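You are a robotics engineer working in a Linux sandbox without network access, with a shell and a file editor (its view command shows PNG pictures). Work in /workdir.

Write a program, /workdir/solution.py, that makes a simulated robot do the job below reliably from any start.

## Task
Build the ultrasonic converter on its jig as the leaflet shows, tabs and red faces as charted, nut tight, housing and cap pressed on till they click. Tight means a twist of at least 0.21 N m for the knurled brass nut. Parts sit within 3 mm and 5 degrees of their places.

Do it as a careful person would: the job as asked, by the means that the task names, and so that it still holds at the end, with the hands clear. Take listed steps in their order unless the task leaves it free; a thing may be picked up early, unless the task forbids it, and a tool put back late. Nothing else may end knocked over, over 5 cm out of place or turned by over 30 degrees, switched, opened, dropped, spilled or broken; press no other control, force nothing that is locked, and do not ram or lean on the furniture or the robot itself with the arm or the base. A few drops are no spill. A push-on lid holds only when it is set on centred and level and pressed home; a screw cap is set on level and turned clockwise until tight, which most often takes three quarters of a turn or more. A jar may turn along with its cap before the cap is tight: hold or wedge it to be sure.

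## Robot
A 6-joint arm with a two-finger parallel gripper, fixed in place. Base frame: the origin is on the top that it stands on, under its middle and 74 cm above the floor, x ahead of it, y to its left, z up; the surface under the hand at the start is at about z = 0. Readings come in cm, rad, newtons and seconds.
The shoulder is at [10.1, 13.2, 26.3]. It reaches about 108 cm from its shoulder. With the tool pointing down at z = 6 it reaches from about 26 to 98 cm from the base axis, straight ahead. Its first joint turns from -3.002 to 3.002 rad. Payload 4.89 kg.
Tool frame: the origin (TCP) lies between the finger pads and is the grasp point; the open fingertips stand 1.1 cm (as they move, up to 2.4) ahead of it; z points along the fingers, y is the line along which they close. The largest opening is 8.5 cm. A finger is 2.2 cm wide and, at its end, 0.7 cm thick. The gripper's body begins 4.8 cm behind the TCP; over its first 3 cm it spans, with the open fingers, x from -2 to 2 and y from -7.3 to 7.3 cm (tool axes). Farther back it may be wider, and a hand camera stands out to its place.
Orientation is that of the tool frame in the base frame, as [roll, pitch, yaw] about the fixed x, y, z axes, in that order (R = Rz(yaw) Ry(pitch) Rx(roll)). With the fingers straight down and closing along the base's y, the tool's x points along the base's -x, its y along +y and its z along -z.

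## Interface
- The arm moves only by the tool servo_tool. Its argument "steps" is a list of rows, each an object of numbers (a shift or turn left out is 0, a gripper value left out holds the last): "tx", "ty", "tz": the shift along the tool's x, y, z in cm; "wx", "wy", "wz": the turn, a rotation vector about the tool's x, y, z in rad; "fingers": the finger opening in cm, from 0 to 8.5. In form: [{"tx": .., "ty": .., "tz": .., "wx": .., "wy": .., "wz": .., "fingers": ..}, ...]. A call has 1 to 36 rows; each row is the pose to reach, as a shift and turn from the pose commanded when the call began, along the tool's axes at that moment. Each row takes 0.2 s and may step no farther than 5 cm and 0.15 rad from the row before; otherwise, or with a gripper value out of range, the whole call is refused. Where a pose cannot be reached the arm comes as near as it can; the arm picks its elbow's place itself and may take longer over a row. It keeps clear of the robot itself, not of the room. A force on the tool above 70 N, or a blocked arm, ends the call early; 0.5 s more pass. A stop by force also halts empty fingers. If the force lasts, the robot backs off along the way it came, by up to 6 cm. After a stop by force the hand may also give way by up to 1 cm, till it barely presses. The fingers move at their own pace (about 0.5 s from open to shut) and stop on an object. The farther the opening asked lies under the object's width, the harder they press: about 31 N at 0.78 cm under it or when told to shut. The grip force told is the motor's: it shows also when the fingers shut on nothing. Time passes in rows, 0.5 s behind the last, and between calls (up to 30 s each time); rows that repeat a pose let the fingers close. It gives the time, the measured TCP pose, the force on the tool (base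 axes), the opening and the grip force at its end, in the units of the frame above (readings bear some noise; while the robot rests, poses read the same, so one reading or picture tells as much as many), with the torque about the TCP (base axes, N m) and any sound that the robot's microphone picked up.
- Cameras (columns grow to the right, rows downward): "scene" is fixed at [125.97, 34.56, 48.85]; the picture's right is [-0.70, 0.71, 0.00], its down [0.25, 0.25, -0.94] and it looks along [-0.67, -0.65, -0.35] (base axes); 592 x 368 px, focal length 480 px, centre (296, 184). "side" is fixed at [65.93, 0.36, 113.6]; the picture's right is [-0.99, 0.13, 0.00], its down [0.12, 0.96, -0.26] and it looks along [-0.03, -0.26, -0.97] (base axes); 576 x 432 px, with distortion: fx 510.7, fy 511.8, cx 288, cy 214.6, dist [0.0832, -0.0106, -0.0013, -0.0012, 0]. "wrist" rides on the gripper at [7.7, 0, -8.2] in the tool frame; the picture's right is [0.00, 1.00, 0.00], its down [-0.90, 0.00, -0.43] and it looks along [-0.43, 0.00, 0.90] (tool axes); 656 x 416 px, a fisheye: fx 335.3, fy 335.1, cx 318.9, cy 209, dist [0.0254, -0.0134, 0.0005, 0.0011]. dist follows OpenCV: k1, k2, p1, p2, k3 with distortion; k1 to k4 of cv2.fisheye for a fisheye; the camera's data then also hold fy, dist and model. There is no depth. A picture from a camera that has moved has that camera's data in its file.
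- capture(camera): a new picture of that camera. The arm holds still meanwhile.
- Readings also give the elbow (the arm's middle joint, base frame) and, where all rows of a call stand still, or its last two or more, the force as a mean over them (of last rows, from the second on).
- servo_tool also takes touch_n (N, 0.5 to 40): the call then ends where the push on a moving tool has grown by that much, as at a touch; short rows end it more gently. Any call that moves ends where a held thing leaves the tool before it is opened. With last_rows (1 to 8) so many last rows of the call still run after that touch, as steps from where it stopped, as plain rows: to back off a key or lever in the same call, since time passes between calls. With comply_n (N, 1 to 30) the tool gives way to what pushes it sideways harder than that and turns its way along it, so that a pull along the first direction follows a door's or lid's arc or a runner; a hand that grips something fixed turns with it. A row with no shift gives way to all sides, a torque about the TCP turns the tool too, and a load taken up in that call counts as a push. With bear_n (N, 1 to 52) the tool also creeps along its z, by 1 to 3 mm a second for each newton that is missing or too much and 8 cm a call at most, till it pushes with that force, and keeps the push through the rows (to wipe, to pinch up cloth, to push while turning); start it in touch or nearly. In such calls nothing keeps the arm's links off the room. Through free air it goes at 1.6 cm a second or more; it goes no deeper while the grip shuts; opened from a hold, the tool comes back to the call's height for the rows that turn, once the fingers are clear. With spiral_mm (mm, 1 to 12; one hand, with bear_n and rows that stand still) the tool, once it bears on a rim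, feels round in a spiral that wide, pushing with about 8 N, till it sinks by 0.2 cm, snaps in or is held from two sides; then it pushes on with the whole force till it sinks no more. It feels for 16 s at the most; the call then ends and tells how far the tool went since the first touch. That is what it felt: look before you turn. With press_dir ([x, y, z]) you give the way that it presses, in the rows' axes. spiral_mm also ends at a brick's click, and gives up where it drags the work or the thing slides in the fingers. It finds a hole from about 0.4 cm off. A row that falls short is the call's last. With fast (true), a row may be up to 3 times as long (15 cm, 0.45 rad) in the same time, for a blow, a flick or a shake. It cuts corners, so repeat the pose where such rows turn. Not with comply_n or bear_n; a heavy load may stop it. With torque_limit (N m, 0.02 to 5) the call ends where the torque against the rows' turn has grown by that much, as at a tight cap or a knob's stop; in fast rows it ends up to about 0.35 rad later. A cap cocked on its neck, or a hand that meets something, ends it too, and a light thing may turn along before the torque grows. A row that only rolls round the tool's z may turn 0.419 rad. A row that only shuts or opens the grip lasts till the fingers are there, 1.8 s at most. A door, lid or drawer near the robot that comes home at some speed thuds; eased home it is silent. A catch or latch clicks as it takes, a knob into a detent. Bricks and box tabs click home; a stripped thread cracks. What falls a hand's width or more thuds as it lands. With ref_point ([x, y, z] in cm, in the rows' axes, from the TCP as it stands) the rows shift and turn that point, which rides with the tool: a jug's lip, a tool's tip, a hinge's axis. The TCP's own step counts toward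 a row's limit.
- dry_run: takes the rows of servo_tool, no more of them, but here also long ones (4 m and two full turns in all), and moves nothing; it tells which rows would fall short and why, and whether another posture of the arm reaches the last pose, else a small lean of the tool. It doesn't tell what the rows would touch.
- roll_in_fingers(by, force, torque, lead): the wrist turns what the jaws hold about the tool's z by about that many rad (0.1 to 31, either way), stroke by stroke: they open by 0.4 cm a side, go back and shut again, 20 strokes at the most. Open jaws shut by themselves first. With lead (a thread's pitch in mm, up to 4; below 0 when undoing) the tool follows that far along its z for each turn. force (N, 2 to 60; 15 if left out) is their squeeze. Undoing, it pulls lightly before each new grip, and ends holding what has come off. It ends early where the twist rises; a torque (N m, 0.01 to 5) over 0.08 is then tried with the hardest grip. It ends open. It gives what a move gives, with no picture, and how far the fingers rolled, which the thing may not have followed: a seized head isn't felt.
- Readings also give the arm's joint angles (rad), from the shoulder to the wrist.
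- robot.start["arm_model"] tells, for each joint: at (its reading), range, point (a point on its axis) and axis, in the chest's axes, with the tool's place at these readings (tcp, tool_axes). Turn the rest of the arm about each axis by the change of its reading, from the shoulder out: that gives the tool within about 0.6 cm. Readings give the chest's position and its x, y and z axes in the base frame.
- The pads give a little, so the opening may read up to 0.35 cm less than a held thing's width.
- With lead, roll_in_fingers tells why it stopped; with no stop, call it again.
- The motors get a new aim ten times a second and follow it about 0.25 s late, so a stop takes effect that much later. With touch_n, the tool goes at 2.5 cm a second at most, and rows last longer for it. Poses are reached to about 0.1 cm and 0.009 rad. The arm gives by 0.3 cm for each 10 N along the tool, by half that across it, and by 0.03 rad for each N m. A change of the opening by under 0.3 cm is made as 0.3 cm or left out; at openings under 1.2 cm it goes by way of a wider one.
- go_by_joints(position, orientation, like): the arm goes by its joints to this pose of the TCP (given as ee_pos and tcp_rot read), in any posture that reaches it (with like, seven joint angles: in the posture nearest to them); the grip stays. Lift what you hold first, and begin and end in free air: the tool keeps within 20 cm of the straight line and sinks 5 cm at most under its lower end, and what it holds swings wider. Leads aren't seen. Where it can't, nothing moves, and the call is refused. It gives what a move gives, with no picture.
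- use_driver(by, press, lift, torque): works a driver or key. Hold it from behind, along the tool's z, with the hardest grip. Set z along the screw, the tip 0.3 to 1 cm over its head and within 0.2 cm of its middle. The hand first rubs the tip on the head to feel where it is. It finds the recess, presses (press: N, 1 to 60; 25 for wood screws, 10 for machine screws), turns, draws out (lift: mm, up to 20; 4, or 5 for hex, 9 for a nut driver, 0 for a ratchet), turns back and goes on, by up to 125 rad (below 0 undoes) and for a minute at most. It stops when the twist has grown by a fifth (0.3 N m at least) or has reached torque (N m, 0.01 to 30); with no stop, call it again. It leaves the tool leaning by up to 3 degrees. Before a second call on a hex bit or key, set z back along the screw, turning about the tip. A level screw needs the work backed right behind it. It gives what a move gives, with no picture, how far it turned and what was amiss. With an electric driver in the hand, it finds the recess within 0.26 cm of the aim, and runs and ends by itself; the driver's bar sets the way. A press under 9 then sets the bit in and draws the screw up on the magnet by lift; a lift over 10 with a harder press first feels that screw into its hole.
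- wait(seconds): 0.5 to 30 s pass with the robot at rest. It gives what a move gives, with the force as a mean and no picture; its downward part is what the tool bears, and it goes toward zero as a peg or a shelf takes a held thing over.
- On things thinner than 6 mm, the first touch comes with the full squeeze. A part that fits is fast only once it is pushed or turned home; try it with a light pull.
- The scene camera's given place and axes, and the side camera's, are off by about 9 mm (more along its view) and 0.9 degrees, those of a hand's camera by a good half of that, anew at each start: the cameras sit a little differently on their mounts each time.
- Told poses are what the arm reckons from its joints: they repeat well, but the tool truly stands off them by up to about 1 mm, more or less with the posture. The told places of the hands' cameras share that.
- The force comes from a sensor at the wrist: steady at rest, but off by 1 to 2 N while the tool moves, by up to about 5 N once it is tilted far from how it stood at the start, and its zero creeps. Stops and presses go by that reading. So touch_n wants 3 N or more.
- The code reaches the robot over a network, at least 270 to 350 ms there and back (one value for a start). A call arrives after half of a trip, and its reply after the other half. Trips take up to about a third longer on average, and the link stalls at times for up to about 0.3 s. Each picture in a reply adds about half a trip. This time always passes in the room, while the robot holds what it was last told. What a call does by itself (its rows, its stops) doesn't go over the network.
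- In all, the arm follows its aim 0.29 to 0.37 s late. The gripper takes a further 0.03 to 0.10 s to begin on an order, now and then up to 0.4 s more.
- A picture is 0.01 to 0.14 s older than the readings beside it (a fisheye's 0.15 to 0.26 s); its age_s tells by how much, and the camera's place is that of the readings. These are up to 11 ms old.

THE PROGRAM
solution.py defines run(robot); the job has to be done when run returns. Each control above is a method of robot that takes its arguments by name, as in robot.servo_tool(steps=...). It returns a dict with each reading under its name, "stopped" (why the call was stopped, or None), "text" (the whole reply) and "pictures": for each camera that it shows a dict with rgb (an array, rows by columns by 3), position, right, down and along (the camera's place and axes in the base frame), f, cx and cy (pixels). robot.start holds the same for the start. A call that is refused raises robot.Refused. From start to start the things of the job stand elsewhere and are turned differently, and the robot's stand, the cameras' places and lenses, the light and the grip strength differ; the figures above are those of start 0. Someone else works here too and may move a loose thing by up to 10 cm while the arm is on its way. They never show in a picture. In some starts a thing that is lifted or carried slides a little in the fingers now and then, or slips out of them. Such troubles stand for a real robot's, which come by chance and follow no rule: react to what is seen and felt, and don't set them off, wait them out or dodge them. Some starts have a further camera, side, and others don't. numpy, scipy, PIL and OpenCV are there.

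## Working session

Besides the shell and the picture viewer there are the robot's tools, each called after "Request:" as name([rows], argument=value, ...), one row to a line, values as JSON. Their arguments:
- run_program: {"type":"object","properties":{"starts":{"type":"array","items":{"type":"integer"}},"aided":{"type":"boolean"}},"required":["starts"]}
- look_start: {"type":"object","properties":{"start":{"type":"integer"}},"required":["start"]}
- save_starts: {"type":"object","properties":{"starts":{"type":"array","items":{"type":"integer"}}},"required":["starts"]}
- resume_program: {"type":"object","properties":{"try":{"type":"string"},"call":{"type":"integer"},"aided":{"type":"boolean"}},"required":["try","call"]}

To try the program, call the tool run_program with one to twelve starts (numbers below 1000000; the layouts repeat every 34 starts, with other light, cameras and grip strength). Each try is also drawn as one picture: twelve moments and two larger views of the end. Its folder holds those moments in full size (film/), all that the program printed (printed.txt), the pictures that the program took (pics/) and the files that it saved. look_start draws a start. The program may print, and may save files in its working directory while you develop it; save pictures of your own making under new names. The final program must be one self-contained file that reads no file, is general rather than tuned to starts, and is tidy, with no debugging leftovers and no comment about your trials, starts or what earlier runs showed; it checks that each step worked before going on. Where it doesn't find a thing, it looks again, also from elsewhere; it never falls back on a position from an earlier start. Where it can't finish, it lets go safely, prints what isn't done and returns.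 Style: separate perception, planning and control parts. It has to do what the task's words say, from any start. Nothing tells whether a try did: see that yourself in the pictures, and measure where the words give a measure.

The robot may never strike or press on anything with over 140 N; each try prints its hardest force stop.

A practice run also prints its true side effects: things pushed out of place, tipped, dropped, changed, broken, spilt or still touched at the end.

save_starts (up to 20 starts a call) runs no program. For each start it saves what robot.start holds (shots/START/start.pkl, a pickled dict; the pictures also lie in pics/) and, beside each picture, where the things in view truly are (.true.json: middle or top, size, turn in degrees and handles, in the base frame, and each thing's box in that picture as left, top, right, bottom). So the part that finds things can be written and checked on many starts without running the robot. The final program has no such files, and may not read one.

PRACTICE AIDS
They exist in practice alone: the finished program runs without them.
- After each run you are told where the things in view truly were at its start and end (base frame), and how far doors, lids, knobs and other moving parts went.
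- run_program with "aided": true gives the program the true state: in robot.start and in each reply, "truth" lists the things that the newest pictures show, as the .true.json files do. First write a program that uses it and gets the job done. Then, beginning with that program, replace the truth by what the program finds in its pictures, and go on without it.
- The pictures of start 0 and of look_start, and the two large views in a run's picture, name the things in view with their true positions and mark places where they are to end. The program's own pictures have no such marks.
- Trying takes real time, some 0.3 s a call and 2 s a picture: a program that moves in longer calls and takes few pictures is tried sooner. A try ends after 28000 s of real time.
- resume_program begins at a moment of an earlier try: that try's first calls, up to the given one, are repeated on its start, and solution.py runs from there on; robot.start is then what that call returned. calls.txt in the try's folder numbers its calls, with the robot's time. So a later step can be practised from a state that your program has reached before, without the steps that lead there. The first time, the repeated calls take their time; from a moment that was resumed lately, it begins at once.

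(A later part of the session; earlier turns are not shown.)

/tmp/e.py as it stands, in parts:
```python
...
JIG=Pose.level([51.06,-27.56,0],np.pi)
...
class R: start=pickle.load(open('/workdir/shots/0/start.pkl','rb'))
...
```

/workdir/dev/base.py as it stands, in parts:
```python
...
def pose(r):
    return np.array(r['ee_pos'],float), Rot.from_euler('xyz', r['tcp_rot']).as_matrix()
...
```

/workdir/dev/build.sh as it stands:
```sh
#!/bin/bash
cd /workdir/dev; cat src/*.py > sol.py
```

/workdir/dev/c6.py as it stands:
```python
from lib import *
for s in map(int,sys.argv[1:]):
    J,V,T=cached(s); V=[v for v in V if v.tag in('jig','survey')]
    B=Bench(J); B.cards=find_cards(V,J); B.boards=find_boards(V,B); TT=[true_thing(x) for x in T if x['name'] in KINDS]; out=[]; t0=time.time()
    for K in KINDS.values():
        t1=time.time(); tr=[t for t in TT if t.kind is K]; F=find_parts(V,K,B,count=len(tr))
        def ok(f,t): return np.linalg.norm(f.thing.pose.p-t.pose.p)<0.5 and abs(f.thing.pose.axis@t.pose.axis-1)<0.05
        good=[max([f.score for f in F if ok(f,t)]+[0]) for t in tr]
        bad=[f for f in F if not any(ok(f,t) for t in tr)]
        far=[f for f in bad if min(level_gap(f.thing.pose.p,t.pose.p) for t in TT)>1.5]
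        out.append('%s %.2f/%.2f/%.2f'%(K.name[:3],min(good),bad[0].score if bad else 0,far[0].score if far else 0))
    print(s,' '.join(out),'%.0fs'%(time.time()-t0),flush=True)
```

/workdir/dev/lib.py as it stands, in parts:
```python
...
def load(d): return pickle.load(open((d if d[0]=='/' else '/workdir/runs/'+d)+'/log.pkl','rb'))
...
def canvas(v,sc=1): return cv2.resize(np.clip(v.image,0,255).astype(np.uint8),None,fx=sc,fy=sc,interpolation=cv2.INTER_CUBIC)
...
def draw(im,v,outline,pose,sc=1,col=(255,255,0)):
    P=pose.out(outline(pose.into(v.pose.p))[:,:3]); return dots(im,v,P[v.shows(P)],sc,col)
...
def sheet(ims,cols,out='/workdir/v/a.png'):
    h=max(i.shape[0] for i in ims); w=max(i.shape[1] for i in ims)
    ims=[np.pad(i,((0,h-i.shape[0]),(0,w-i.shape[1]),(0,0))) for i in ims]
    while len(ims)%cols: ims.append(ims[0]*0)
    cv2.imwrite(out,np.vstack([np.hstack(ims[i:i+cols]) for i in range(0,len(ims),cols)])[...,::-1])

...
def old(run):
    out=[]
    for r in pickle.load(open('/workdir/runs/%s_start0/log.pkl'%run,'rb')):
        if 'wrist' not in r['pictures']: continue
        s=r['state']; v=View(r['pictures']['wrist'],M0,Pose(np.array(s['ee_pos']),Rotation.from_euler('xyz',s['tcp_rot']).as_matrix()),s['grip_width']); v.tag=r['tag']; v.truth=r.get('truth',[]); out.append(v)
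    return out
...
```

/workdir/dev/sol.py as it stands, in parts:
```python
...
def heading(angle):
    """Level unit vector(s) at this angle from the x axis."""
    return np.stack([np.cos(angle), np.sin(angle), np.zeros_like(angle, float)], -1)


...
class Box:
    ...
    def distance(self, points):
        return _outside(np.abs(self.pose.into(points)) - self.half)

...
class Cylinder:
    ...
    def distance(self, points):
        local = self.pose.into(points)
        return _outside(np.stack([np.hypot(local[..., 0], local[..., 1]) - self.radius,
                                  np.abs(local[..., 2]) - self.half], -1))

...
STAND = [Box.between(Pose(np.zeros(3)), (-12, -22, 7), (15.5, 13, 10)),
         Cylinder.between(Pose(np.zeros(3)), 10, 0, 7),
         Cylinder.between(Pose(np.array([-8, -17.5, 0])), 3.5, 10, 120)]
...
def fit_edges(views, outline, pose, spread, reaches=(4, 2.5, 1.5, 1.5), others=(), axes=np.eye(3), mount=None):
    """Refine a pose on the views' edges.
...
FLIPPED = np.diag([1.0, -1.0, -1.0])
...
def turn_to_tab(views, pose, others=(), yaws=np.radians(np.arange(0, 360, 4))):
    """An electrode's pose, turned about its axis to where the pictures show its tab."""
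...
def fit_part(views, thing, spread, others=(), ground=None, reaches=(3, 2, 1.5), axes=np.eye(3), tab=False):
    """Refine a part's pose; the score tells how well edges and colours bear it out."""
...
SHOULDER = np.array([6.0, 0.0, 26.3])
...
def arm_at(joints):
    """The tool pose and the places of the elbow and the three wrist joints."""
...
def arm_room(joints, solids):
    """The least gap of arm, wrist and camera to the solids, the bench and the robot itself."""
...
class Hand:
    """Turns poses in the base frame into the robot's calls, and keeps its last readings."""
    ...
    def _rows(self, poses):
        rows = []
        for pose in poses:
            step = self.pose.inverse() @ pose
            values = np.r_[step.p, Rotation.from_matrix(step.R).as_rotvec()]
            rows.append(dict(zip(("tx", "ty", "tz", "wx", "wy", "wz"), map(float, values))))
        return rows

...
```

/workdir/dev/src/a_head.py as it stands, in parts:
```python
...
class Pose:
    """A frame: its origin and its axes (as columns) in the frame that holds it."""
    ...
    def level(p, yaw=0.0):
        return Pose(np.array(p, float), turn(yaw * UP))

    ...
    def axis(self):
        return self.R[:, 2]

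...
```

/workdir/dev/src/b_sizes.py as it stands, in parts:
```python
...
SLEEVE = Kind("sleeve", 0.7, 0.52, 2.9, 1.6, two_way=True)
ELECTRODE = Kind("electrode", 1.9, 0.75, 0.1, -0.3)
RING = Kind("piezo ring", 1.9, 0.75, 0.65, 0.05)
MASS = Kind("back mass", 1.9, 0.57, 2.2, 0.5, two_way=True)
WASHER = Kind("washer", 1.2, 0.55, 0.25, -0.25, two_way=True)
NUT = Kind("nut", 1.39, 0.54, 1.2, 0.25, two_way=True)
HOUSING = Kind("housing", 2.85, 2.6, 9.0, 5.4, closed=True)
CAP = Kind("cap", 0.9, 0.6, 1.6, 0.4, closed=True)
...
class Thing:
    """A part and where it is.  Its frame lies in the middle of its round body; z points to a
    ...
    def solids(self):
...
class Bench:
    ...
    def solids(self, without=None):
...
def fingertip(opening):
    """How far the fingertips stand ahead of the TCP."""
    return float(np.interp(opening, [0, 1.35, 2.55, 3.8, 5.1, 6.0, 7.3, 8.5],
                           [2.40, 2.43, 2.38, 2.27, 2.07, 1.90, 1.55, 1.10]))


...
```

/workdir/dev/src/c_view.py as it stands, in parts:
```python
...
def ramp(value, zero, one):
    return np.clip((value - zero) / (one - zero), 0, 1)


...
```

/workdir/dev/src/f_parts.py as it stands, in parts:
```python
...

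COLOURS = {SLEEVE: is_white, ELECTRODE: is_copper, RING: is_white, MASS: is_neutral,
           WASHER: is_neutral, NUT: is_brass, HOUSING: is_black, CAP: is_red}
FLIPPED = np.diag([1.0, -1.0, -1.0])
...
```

View /workdir/v/a.png

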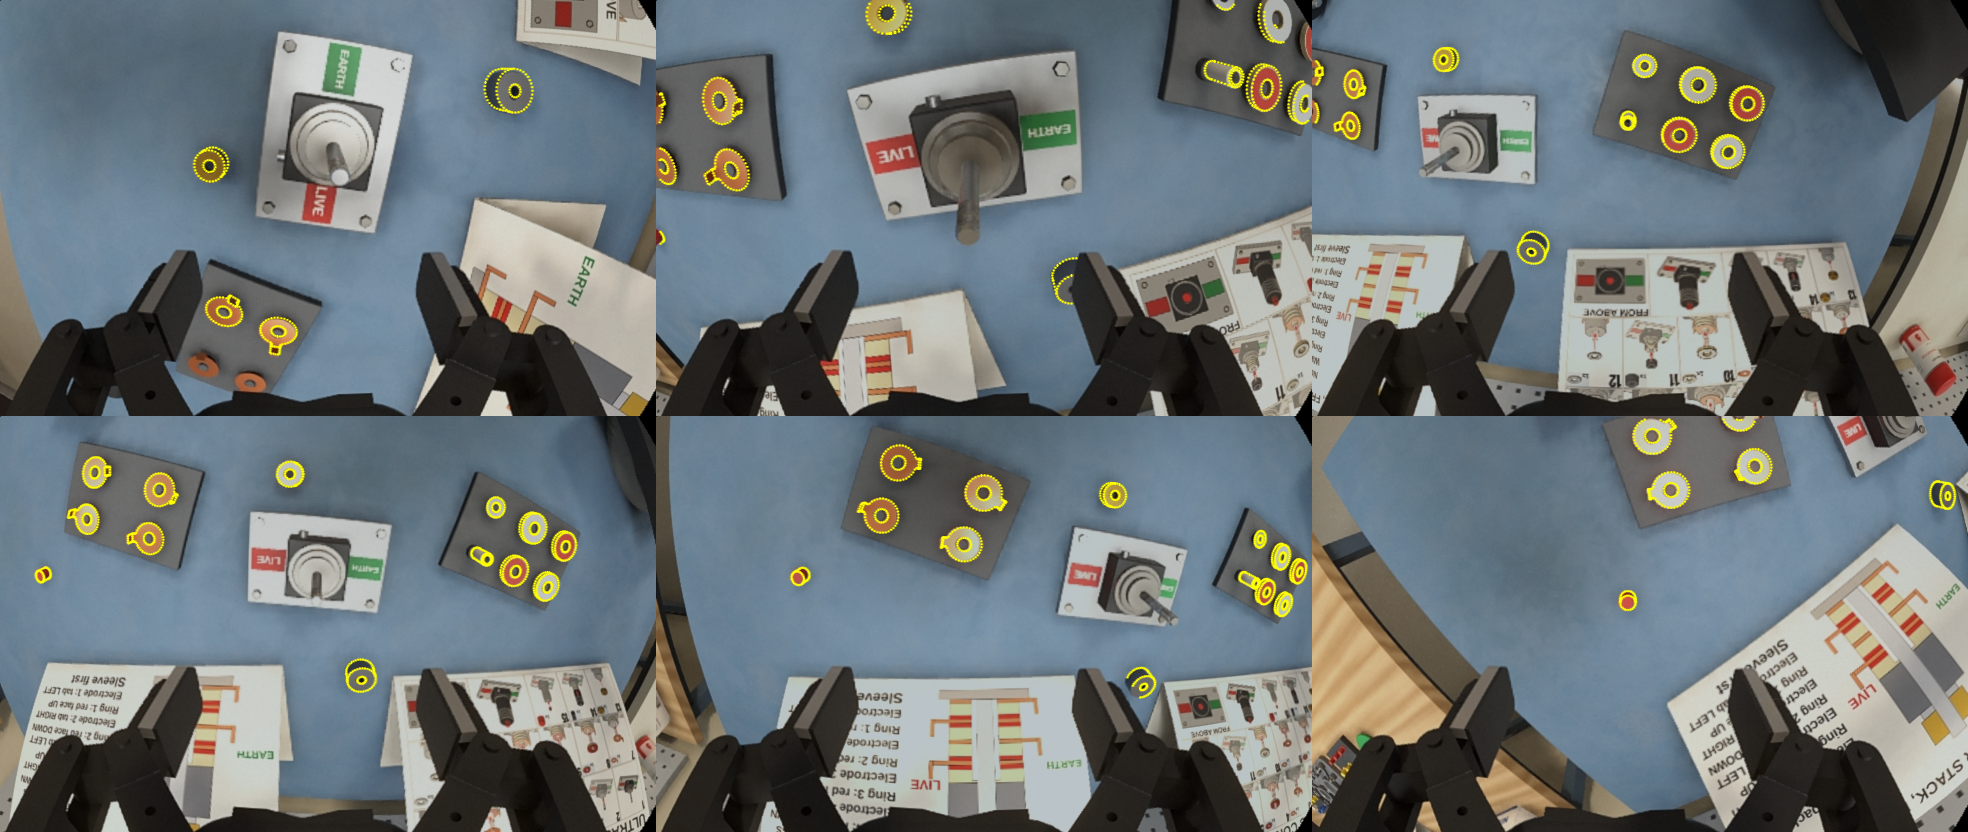

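```bash
cd /workdir/dev; python3 - <<'E'
p='src/f_parts.py'; s=open(p).read()
s=s.replace('''COLOURS = {SLEEVE: is_white, ELECTRODE: is_copper, RING: is_white, MASS: is_neutral,
           WASHER: is_neutral, NUT: is_brass, HOUSING: is_black, CAP: is_red}''','''def shiny(test):
    """A metal's colour, or the glare that may hide it."""
    return lambda c: np.maximum(test(c), 0.5 * ramp(c[..., 0], 170, 200) * ramp(c[..., 1], 150, 180))


COLOURS = {SLEEVE: is_white, ELECTRODE: shiny(is_copper), RING: is_white, MASS: is_neutral,
           WASHER: is_neutral, NUT: shiny(is_brass), HOUSING: is_black, CAP: is_red}''')
open(p,'w').write(s)
E
./build.sh; export OMP_NUM_THREADS=1 OPENBLAS_NUM_THREADS=1; (python3 c6.py 0 1 3 4 5 6 > o1 &  python3 c6.py 7 8 9 10 11 > o2; wait); cat o1 o2
```

```text
0 sle 0.71/0.19/0.11 ele 0.75/0.26/0.00 pie 0.67/0.13/0.00 bac 0.74/0.12/0.12 was 0.95/0.32/0.28 nut 0.77/0.04/0.04 hou 0.54/0.33/0.17 cap 0.73/0.00/0.00 27s
1 sle 0.56/0.19/0.12 ele 0.56/0.17/0.00 pie 0.57/0.12/0.06 bac 0.64/0.15/0.15 was 0.87/0.35/0.16 nut 0.63/0.00/0.00 hou 0.44/0.21/0.21 cap 0.60/0.06/0.05 20s
3 sle 0.69/0.16/0.15 ele 0.63/0.21/0.07 pie 0.71/0.14/0.00 bac 0.60/0.18/0.18 was 0.95/0.26/0.22 nut 0.76/0.00/0.00 hou 0.62/0.27/0.15 cap 0.79/0.03/0.03 23s
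4 sle 0.67/0.25/0.00 ele 0.67/0.22/0.05 pie 0.75/0.03/0.00 bac 0.59/0.25/0.25 was 0.86/0.32/0.26 nut 0.77/0.00/0.00 hou 0.48/0.34/0.21 cap 0.78/0.07/0.07 29s
5 sle 0.73/0.25/0.20 ele 0.73/0.35/0.08 pie 0.86/0.09/0.00 bac 0.68/0.18/0.18 was 0.97/0.37/0.30 nut 0.83/0.00/0.00 hou 0.41/0.28/0.17 cap 0.90/0.15/0.13 38s
6 sle 0.54/0.18/0.12 ele 0.54/0.20/0.00 pie 0.50/0.02/0.00 bac 0.72/0.15/0.15 was 0.78/0.31/0.16 nut 0.63/0.00/0.00 hou 0.44/0.29/0.23 cap 0.63/0.00/0.00 14s
7 sle 0.67/0.26/0.23 ele 0.55/0.18/0.00 pie 0.65/0.33/0.00 bac 0.67/0.30/0.30 was 0.87/0.30/0.15 nut 0.80/0.04/0.04 hou 0.00/0.00/0.00 cap 0.80/0.00/0.00 19s
8 sle 0.50/0.19/0.15 ele 0.58/0.17/0.00 pie 0.53/0.04/0.00 bac 0.27/0.17/0.17 was 0.93/0.30/0.00 nut 0.60/0.00/0.00 hou 0.53/0.34/0.34 cap 0.54/0.07/0.07 23s
9 sle 0.61/0.18/0.00 ele 0.80/0.20/0.00 pie 0.71/0.03/0.00 bac 0.64/0.25/0.25 was 0.87/0.24/0.20 nut 0.75/0.00/0.00 hou 0.51/0.37/0.14 cap 0.64/0.19/0.00 23s
10 sle 0.67/0.22/0.12 ele 0.79/0.26/0.07 pie 0.70/0.04/0.00 bac 0.69/0.22/0.22 was 0.84/0.26/0.25 nut 0.78/0.05/0.05 hou 0.49/0.41/0.15 cap 0.84/0.00/0.00 21s
11 sle 0.53/0.24/0.21 ele 0.75/0.24/0.06 pie 0.70/0.08/0.03 bac 0.57/0.26/0.26 was 0.93/0.29/0.19 nut 0.75/0.00/0.00 hou 0.53/0.35/0.14 cap 0.78/0.00/0.00 23s
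```

```bash
cd /workdir/dev; cat > c9.py <<'E'
from lib import *
V=old('010')+old('012'); ims=[]; JIG=Pose.level([51.06,-27.56,0],np.pi)
N=dict(sleeve=SLEEVE,e=ELECTRODE,r=RING,mass=MASS,washer=WASHER,nut=NUT,housing=HOUSING,cap=CAP)
for v in V:
    if not(v.tag.endswith('_above') or v.tag.endswith('_held')): continue
    n=v.tag.split('_')[0]; K=N[n.rstrip('1234')]
    if abs(v.hand.axis[2])<0.99: continue
    p=v.hand.out([0,0,fingertip(2*K.radius)+K.grip-K.height/2]); t=Thing(K,Pose(p,FLIPPED if n in('r2','r4') else np.eye(3)))
    if K is ELECTRODE: t.pose=turn_to_tab([v],t.pose)
    out=[]
    for sp in ((0.1,0.02,0.05,0.01,0.01,0.1),(0.5,0.05,0.5,0.03,0.15,0.2)):
        f=fit_part([v],t,sp,axes=v.hand.R,reaches=(5,3,2,1.5),tab=True); d=v.hand.R.T@(f.thing.pose.p-p)
        out+=[d,np.degrees(v.hand.R.T@f.thing.pose.axis)[:2].round(1),'%.2f'%f.score]
    if 'above' in v.tag:
        g=fit_edges([v],jig_outline,JIG,(.3,.3,.2,.002,.002,.02),(3,2,1.5),f.thing.solids()); out+=['J',g.pose.p-JIG.p,'%.2f'%g.support]
        im=canvas(v,2); draw(im,v,partial(part_outline,K),f.thing.pose,2); draw(im,v,jig_outline,g.pose,2,(0,255,0)); ims.append(im[200:760,440:840])
    print(v.tag,*out)
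sheet([ims[i] for i in (0,1,2,4,9,10,11,12,13,7)],5)
E
python3 c9.py
```

```text
sleeve_held [-0.02  0.01  0.01] [ 0.3 -0.4] 0.21 [-0.12  0.01  0.16] [ 0.2 -0.5] 0.20
sleeve_above [-0.03  0.01 -0.03] [-0.7  0.7] 0.03 [-0.43 -0.01  0.62] [-4.7  0.4] 0.03 J [-0.02  0.   -0.02] 0.85
e1_held [-0.2  -0.01 -0.03] [ 0.  -0.5] 0.91 [-0.27 -0.01  0.05] [ 0.9 -0.9] 0.91
e1_above [-0.22  0.    0.01] [ 0.1 -0.2] 0.89 [-0.32 -0.    0.14] [ 1.1 -0.8] 0.88 J [-0.   -0.   -0.02] 0.80
r1_held [-0.08  0.05  0.07] [-0.8  0.2] 0.49 [-0.09  0.07  0.05] [-3.3 -0.6] 0.59
r1_above [-0.12 -0.02  0.06] [-0.6  0.5] 0.47 [-0.12 -0.02  0.04] [-3.5 -0.7] 0.67 J [-0.03  0.01 -0.05] 0.74
e2_held [-0.1  -0.04 -0.02] [-0.  -0.2] 0.80 [-0.15 -0.06  0.04] [ 0.2 -1.1] 0.85
e2_above [-0.13 -0.03 -0.04] [ 0.4 -0.6] 0.78 [-0.14 -0.04 -0.02] [ 0.6 -1.2] 0.76 J [ 0.   -0.   -0.02] 0.77
r2_held [-0.04  0.02  0.06] [ 0.3 -0.4] 0.31 [-0.1   0.02  0.14] [-0.6 -0.8] 0.32
r2_above [-0.08 -0.03  0.02] [-0.3  0.1] 0.15 [-0.18 -0.04  0.17] [-2.1 -1. ] 0.19 J [-0.    0.02 -0.02] 0.73
r3_held [0.01 0.   0.  ] [-0.6 -0.1] 0.00 [-0.    0.03  0.06] [-1.9  0.3] 0.00
r3_above [0.07 0.   0.01] [ 0.1 -0.2] 0.00 [ 0.47 -0.04 -0.49] [-4.1 -0.5] 0.00 J [ 0.01 -0.   -0.03] 0.65
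e4_held [0.02 0.03 0.01] [ 0.1 -0.3] 0.85 [ 0.05  0.04 -0.02] [-0.5 -1.3] 0.90
e4_above [0.07 0.03 0.02] [-0.3 -0.6] 0.85 [ 0.08  0.04 -0.01] [-0.5 -1. ] 0.86 J [ 0.01  0.02 -0.05] 0.69
r4_held [0.03 0.03 0.09] [-0.2 -0.3] 0.39 [-0.07  0.03  0.21] [-1.5 -0.6] 0.41
r4_above [ 0.04 -0.03  0.05] [0.1 0. ] 0.12 [-0.11 -0.05  0.28] [-2.2 -0.3] 0.18 J [-0.   -0.   -0.07] 0.69
washer_held [-0.03 -0.02  0.01] [-0.3  0. ] 0.73 [ 0.25 -0.   -0.34] [-3.5  0.4] 0.71
washer_above [-0.02 -0.03  0.01] [-0.4 -0.5] 0.77 [-0.06 -0.04  0.06] [-0.4 -0.7] 0.74 J [-0.02  0.01 -0.05] 0.61
nut_held [-0.25 -0.    0.01] [-0.4 -0.1] 0.56 [-0.33 -0.01  0.15] [-1.3 -0.1] 0.63
nut_above [-0.23 -0.03  0.02] [-0.8 -0.1] 0.60 [-0.27 -0.04  0.08] [-1.3 -0.5] 0.61 J [-0.02 -0.   -0.04] 0.66
housing_held [-0.11  0.    0.12] [ 0.4 -0.1] 0.61 [-0.12  0.    0.14] [ 0.4 -0.1] 0.63
housing_above [-0.14 -0.02  0.19] [ 0.4 -0.1] 0.62 [-0.16 -0.02  0.22] [ 0.4 -0.1] 0.62 J [-0.02  0.01 -0.06] 0.81
cap_held [-0.07 -0.   -0.01] [ 0.2 -0.1] 0.38 [-0.42 -0.02  0.54] [ 0.9 -2.1] 0.71
cap_above [-0.01  0.    0.03] [-0.  -0.4] 0.34 [-0.29 -0.02  0.38] [ 0.8 -1. ] 0.66 J [-0.   -0.   -0.02] 0.41Traceback (most recent call last):
  File "/workdir/dev/c9.py", line 18, in <module>
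    sheet([ims[i] for i in (0,1,2,4,9,10,11,12,13,7)],5)
           ~~~^^^
IndexError: list index out of range
```

View /workdir/v/a.png

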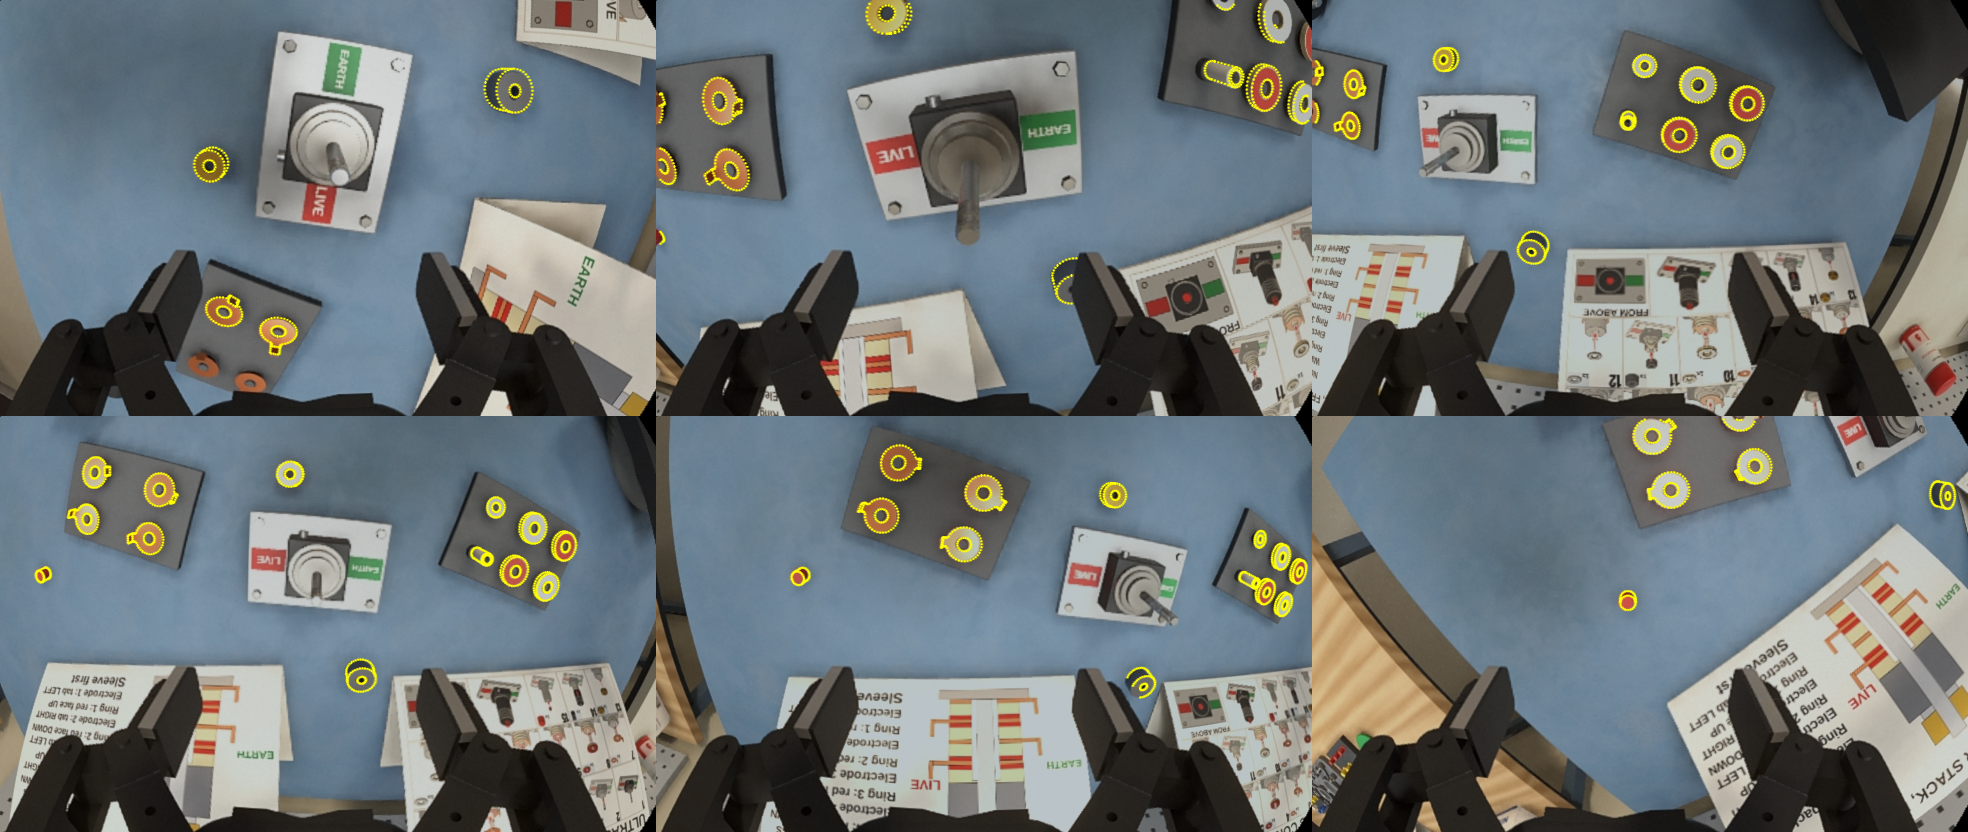

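```bash
cd /workdir/dev; sed -i 's/sheet(\[ims\[i\] for i in.*/sheet([ims[i] for i in (0,1,2,4,8,9,10,11)],4)/; s/im=canvas(v,2); draw.*/im=canvas(v,3); draw(im,v,partial(part_outline,K),f.thing.pose,3); draw(im,v,jig_outline,g.pose,3,(0,255,0)); ims.append(im[480:1100,740:1200])/' c9.py; python3 c9.py >/dev/null
```

```text
(no output)
```

View /workdir/v/a.png

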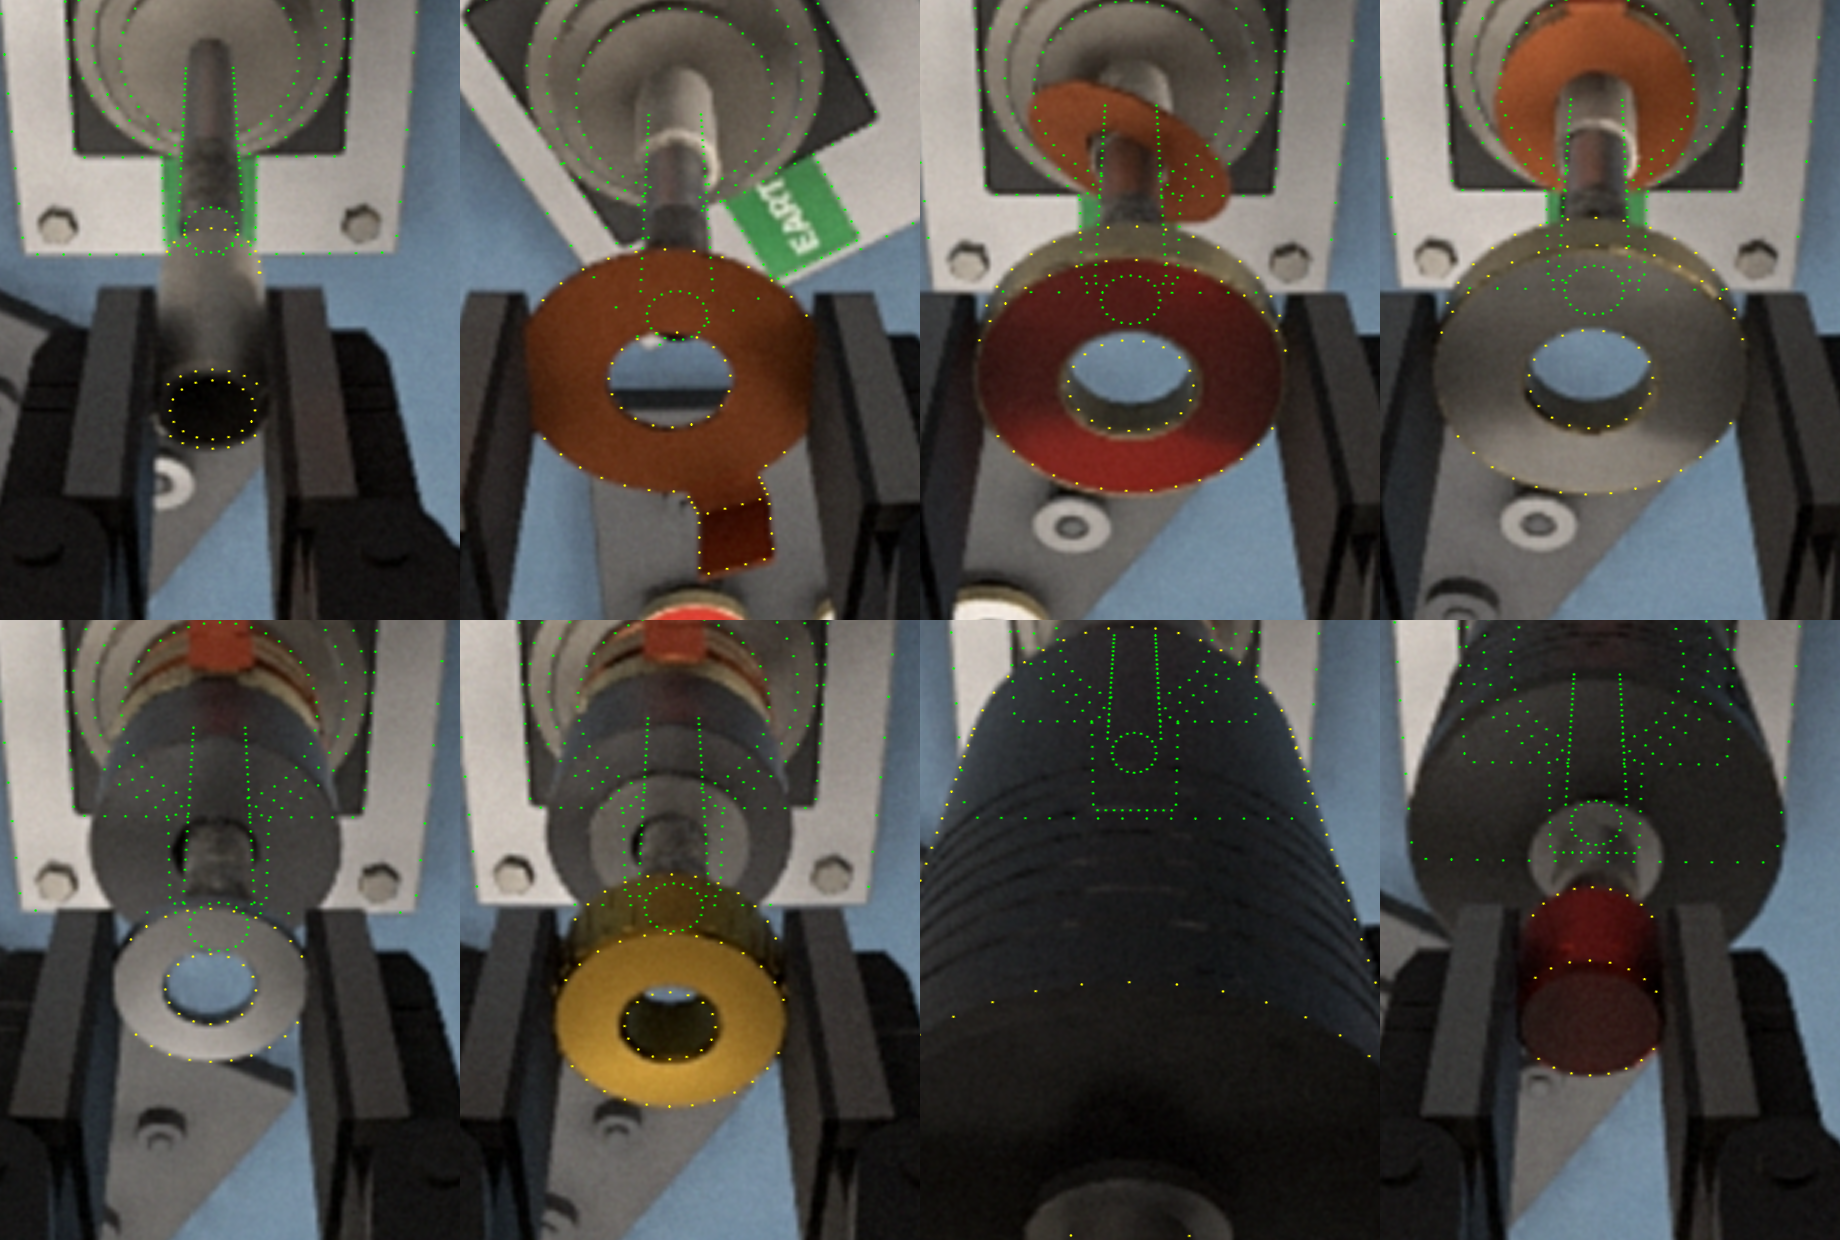

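```bash
cd /workdir/dev; cat > exp3.py <<'E'

import pickle
def run(robot):
    h=Hand(robot); out=[]
    for sign in (1,-1):
        for q2,q3 in ((-0.6,2.2),(-0.4,2.1),(-0.2,2.0),(0.0,2.0),(0.0,2.4),(0.3,2.1),(0.6,1.6),(0.9,1.2)):
            Q=[np.array([sign*a,q2,q3,q2+q3,np.pi/2,sign*a*0.5]) for a in np.arange(0,2.85,0.08)]
            r=robot.dry_run(steps=h._rows([arm_at(q)[0] for q in Q])); out.append((Q,r['text']))
            print(sign,q2,q3,r['text'][:330].replace('\n',' '))
    pickle.dump(out,open('dry.pkl','wb'))
E
cat sol.py exp3.py > ../solution.py; cat ../runs/010_start0/printed.txt | tail -12 | cut -c1-420
```

```text
{'stopped': None, 'ee_pos': [51.0, -27.52, 15.22], 'tcp_rot': [-3.129, 0.005, 0.066], 'mean force': [0.64, 0.46, 0.29], 'wrist_torque': [-0.08, 0.12, 0.02], 'grip_width': 4.2, 'grip_force': 0.1, 'fingers rolled': 12.497, 'strokes': 5}
[-0.065  0.027  1.18 ]
   T roll0 knurled brass nut [51.0, -27.5, 12.7] 151.0 0 [12.1, 13.3] [2.8, 2.8, 1.2]
{'stopped': None, 'ee_pos': [50.97, -27.51, 14.89], 'tcp_rot': [-3.119, -0.002, 0.127], 'mean force': [0.39, 0.29, 0.3], 'wrist_torque': [-0.05, -0.01, 0.0], 'grip_width': 4.2, 'grip_force': 0.0, 'fingers rolled': 12.497, 'strokes': 5}
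[-0.095  0.037  0.85 ]
   T roll1 knurled brass nut [51.0, -27.5, 12.4] 153.0 0 [11.8, 13.0] [2.8, 2.8, 1.2]
{'stopped': None, 'ee_pos': [50.98, -27.54, 14.59], 'tcp_rot': [-3.122, -0.007, 0.193], 'mean force': [0.18, 1.22, -0.17], 'wrist_torque': [-0.14, -0.01, 0.0], 'grip_width': 4.15, 'grip_force': 0.2, 'fingers rolled': 12.497, 'strokes': 5}
[-0.085  0.007  0.55 ]
   T roll2 knurled brass nut [51.0, -27.5, 12.1] 155.0 0 [11.5, 12.7] [2.8, 2.8, 1.2]
{'stopped': 'the twist at the wrist rose to the torque asked for', 'ee_pos': [51.03, -27.56, 14.33], 'tcp_rot': [3.133, -0.019, 1.991], 'mean force': [0.48, 1.25, 0.01], 'wrist_torque': [-0.2, 0.07, 0.02], 'grip_width': 4.12, 'grip_force': 0.1, 'fingers rolled': 10.332, 'strokes': 7}
[-0.035 -0.013  0.29 ]
   T roll3 knurled brass nut [51.0, -27.5, 11.9] -78.0 0 [11.3, 12.5] [2.8, 2.8, 1.2]
```

Request:
run_program(starts=[0])

```text
start 0: the program ran to its end; ended at 5 s after 16 calls; force stops 0; side effects: none; picture: runs/014_start0/film.png
truly, at the start (base frame, cm): white insulating sleeve middle [64.3, -34.5, 3.5], turned 151.0 degrees; copper electrode middle [33.6, -18.4, 2.6], turned -5.0 degrees; piezo ring middle [77.7, -35.1, 2.3], turned 151.0 degrees; copper electrode middle [33.8, -24.5, 2.6], turned -161.0 degrees; piezo ring middle [74.8, -40.3, 2.3], turned 151.0 degrees; copper electrode middle [24.0, -19.5, 2.6], turned 22.0 degrees; piezo ring middle [69.5, -37.4, 2.3], turned 151.0 degrees; copper electrode middle [24.3, -25.6, 2.6], turned 179.0 degrees; piezo ring middle [72.4, -32.2, 2.3], turned 151.0 degrees; steel back mass middle [95.1, -24.7, 1.1], turned 48.0 degrees; thick washer middle [67.2, -29.3, 2.1], turned 151.0 degrees; knurled brass nut middle [96.0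, -36.0, 0.6], turned -17.0 degrees; black converter housing middle [35.6, -37.4, 2.9], turned -55.0 degrees; red dust cap middle [50.0, -8.4, 0.8], turned 18.0 degrees; electrode board middle [28.9, -22.0, 1.2], turned -173.0 degrees
truly, at the end (base frame, cm): white insulating sleeve middle [64.3, -34.5, 3.5], turned 151.0 degrees; copper electrode middle [33.6, -18.4, 2.6], turned -5.0 degrees; piezo ring middle [77.7, -35.1, 2.3], turned 151.0 degrees; copper electrode middle [33.8, -24.5, 2.6], turned -161.0 degrees; piezo ring middle [74.8, -40.3, 2.3], turned 151.0 degrees; copper electrode middle [24.0, -19.5, 2.6], turned 22.0 degrees; piezo ring middle [69.5, -37.4, 2.3], turned 151.0 degrees; copper electrode middle [24.3, -25.6, 2.6], turned 179.0 degrees; piezo ring middle [72.4, -32.2, 2.3], turned 151.0 degrees; steel back mass middle [95.1, -24.7, 1.1], turned 48.0 degrees; thick washer middle [67.2, -29.3, 2.1], turned 151.0 degrees; knurled brass nut middle [96.0, -36.0, 0.6], turned -17.0 degrees; black converter housing middle [35.6, -37.4, 2.9], turned -55.0 degrees; red dust cap middle [50.0, -8.4, 0.8], turned 18.0 degrees; electrode board middle [28.9, -22.0, 1.2], turned -173.0 degrees
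the robot's body; short by 3.1 cm and 0.035 rad; no clear posture reaches the last pose from here; it does with the tool turned by [0.052, 0.262, 0.0] rad about the base axes)
1 0.3 2.1 would fall short: row 29, 30, 31, 32, 33, 34, 35, 36 (row 29: the arm would meet the robot's body; short by 2.2 cm and 0.017 rad; no clear posture reaches the last pose from here)
1 0.6 1.6 would fall short: row 29, 30, 31, 32, 33, 34, 35, 36 (row 29: the arm would meet the robot's body; short by 4.1 cm and 0.035 rad; no clear posture reaches the last pose from here)
1 0.9 1.2 would fall short: row 29, 30, 31, 32, 33, 34, 35, 36 (row 29: the arm would meet the robot's body; short by 6.3 cm and 0.035 rad; no clear posture reaches the last pose from here)
-1 -0.6 2.2 would fall short: row 27, 28, 29, 30, 31, 32, 33, 34, 35, 36 (row 27: the arm would meet the robot's body; short by 2.4 cm and 0.035 rad; no clear posture reaches the last pose from here)
-1 -0.4 2.1 would fall short: row 25, 26, 27, 28, 29, 30, 31, 32, 33, 34, 35, 36 (row 25: the arm would meet the robot's body; short by 1.4 cm and 0.017 rad; no clear posture reaches the last pose from here; it does with the tool turned by [0.209, -0.157, 0.0] rad about the base axes)
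-1 -0.2 2.0 would fall short: row 25, 26, 27, 28, 29, 30, 31, 32, 33, 34, 35, 36 (row 25: the arm would meet the robot's body; short by 2.0 cm and 0.017 rad; another posture of the arm reaches the last pose)
-1 0.0 2.0 would fall short: row 27, 28, 29, 30, 31, 32, 33, 34, 35, 36 (row 27: the arm would meet the robot's body; short by 3.7 cm and 0.035 rad; another posture of the arm reaches the last pose)
-1 0.0 2.4 would fall short: row 25, 26, 27, 28, 29, 30, 31, 32, 33, 34, 35, 36 (row 25: the arm would meet the robot's body; short by 2.5 cm and 0.035 rad; no clear posture reaches the last pose from here; it does with the tool turned by [0.262, 0.052, 0.0] rad about the base axes)
-1 0.3 2.1 would fall short: row 26, 27, 28, 29, 30, 31, 32, 33, 34, 35, 36 (row 26: the arm would meet the robot's body; short by 3.4 cm and 0.035 rad; no clear posture reaches the last pose from here)
-1 0.6 1.6 would fall short: row 26, 27, 28, 29, 30, 31, 32, 33, 34, 35, 36 (row 26: the arm would meet the robot's body; short by 1.8 cm and 0.017 rad; no clear posture reaches the last pose from here)
-1 0.9 1.2 would fall short: row 34, 35, 36 (row 34: the arm would meet the robot's body; short by 2.0 cm and 0.017 rad; no clear posture reaches the last pose from here)
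```

```bash
cd /workdir/dev; cat > c10.py <<'E'
from lib import *
import sol,re
for Q,t in pickle.load(open('/workdir/runs/014_start0/dry.pkl','rb')):
    m=re.search(r'row (\d+)',t); k=int(m.group(1))-1 if m else None
    if k is None: print(Q[-1],'ok'); continue
    o=[]
    for q in (Q[k-2],Q[k-1],Q[k]):
        tool,(el,a,b,c)=arm_at(q); left=heading(q[0]+np.pi/2); post=STAND[2]
        o.append([post.distance(np.linspace(SHOULDER+13.8*left,el+13.8*left,30)).min()-5.5,post.distance(np.linspace(el,el+13.8*left,10)).min()-5.5,arm_room(q,[])])
    print(Q[k][:3],re.search(r'short by [\d.]+',t).group(0),np.array(o).round(1).tolist())
E
python3 c10.py
```

```text
[ 0.56 -0.6   2.2 ] short by 1.7 [[15.5, 2.5, 2.4], [13.9, 0.7, 0.8], [12.2, -1.1, -0.8]]
[ 0.64 -0.4   2.1 ] short by 2.0 [[14.2, 0.9, 1.6], [12.7, -0.3, 0.4], [11.1, -1.3, -0.6]]
[ 1.52 -0.2   2.  ] short by 2.4 [[3.2, 2.6, 7.0], [2.0, 1.8, 7.5], [0.8, 0.8, 7.5]]
[2.08 0.   2.  ] short by 3.7 [[3.8, 3.8, 7.5], [2.8, 2.8, 7.5], [1.9, 1.9, 7.5]]
[2.08 0.   2.4 ] short by 3.1 [[3.8, 3.8, 7.5], [2.8, 2.8, 7.5], [1.9, 1.9, 7.5]]
[2.24 0.3  2.1 ] short by 2.2 [[1.9, 13.1, 7.5], [1.2, 11.8, 7.5], [0.5, 10.3, 7.5]]
[2.24 0.6  1.6 ] short by 4.1 [[1.9, 24.2, 7.5], [1.2, 22.7, 7.5], [0.5, 21.1, 7.5]]
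[2.24 0.9  1.2 ] short by 6.3 [[1.9, 33.3, 7.5], [1.2, 31.8, 7.5], [0.5, 30.2, 7.5]]
[-2.08 -0.6   2.2 ] short by 2.4 [[20.8, 36.8, 0.9], [20.0, 37.1, 0.0], [19.2, 37.2, -0.7]]
[-1.92 -0.4   2.1 ] short by 1.4 [[22.3, 28.8, 2.3], [21.6, 29.2, 0.5], [20.8, 29.5, -1.3]]
[-1.92 -0.2   2.  ] short by 2.0 [[22.3, 21.1, 2.3], [21.6, 21.4, 0.6], [20.8, 21.5, -1.1]]
[-2.08  0.    2.  ] short by 3.7 [[20.8, 13.4, -1.0], [20.0, 13.4, -2.5], [19.2, 13.4, -4.3]]
[-1.92  0.    2.4 ] short by 2.5 [[22.3, 13.4, 2.2], [21.6, 13.4, 0.5], [20.8, 13.4, -1.1]]
[-2.   0.3  2.1] short by 3.4 [[15.0, 2.9, 0.6], [13.7, 2.3, -1.1], [12.3, 1.7, -2.8]]
[-2.   0.6  1.6] short by 1.8 [[13.6, 0.5, 1.2], [12.0, -1.3, -0.6], [10.2, -3.1, -2.4]]
[-2.64  0.9   1.2 ] short by 2.0 [[-0.4, 2.5, 4.3], [-2.1, 3.0, 5.5], [-3.8, 3.6, 7.0]]
```

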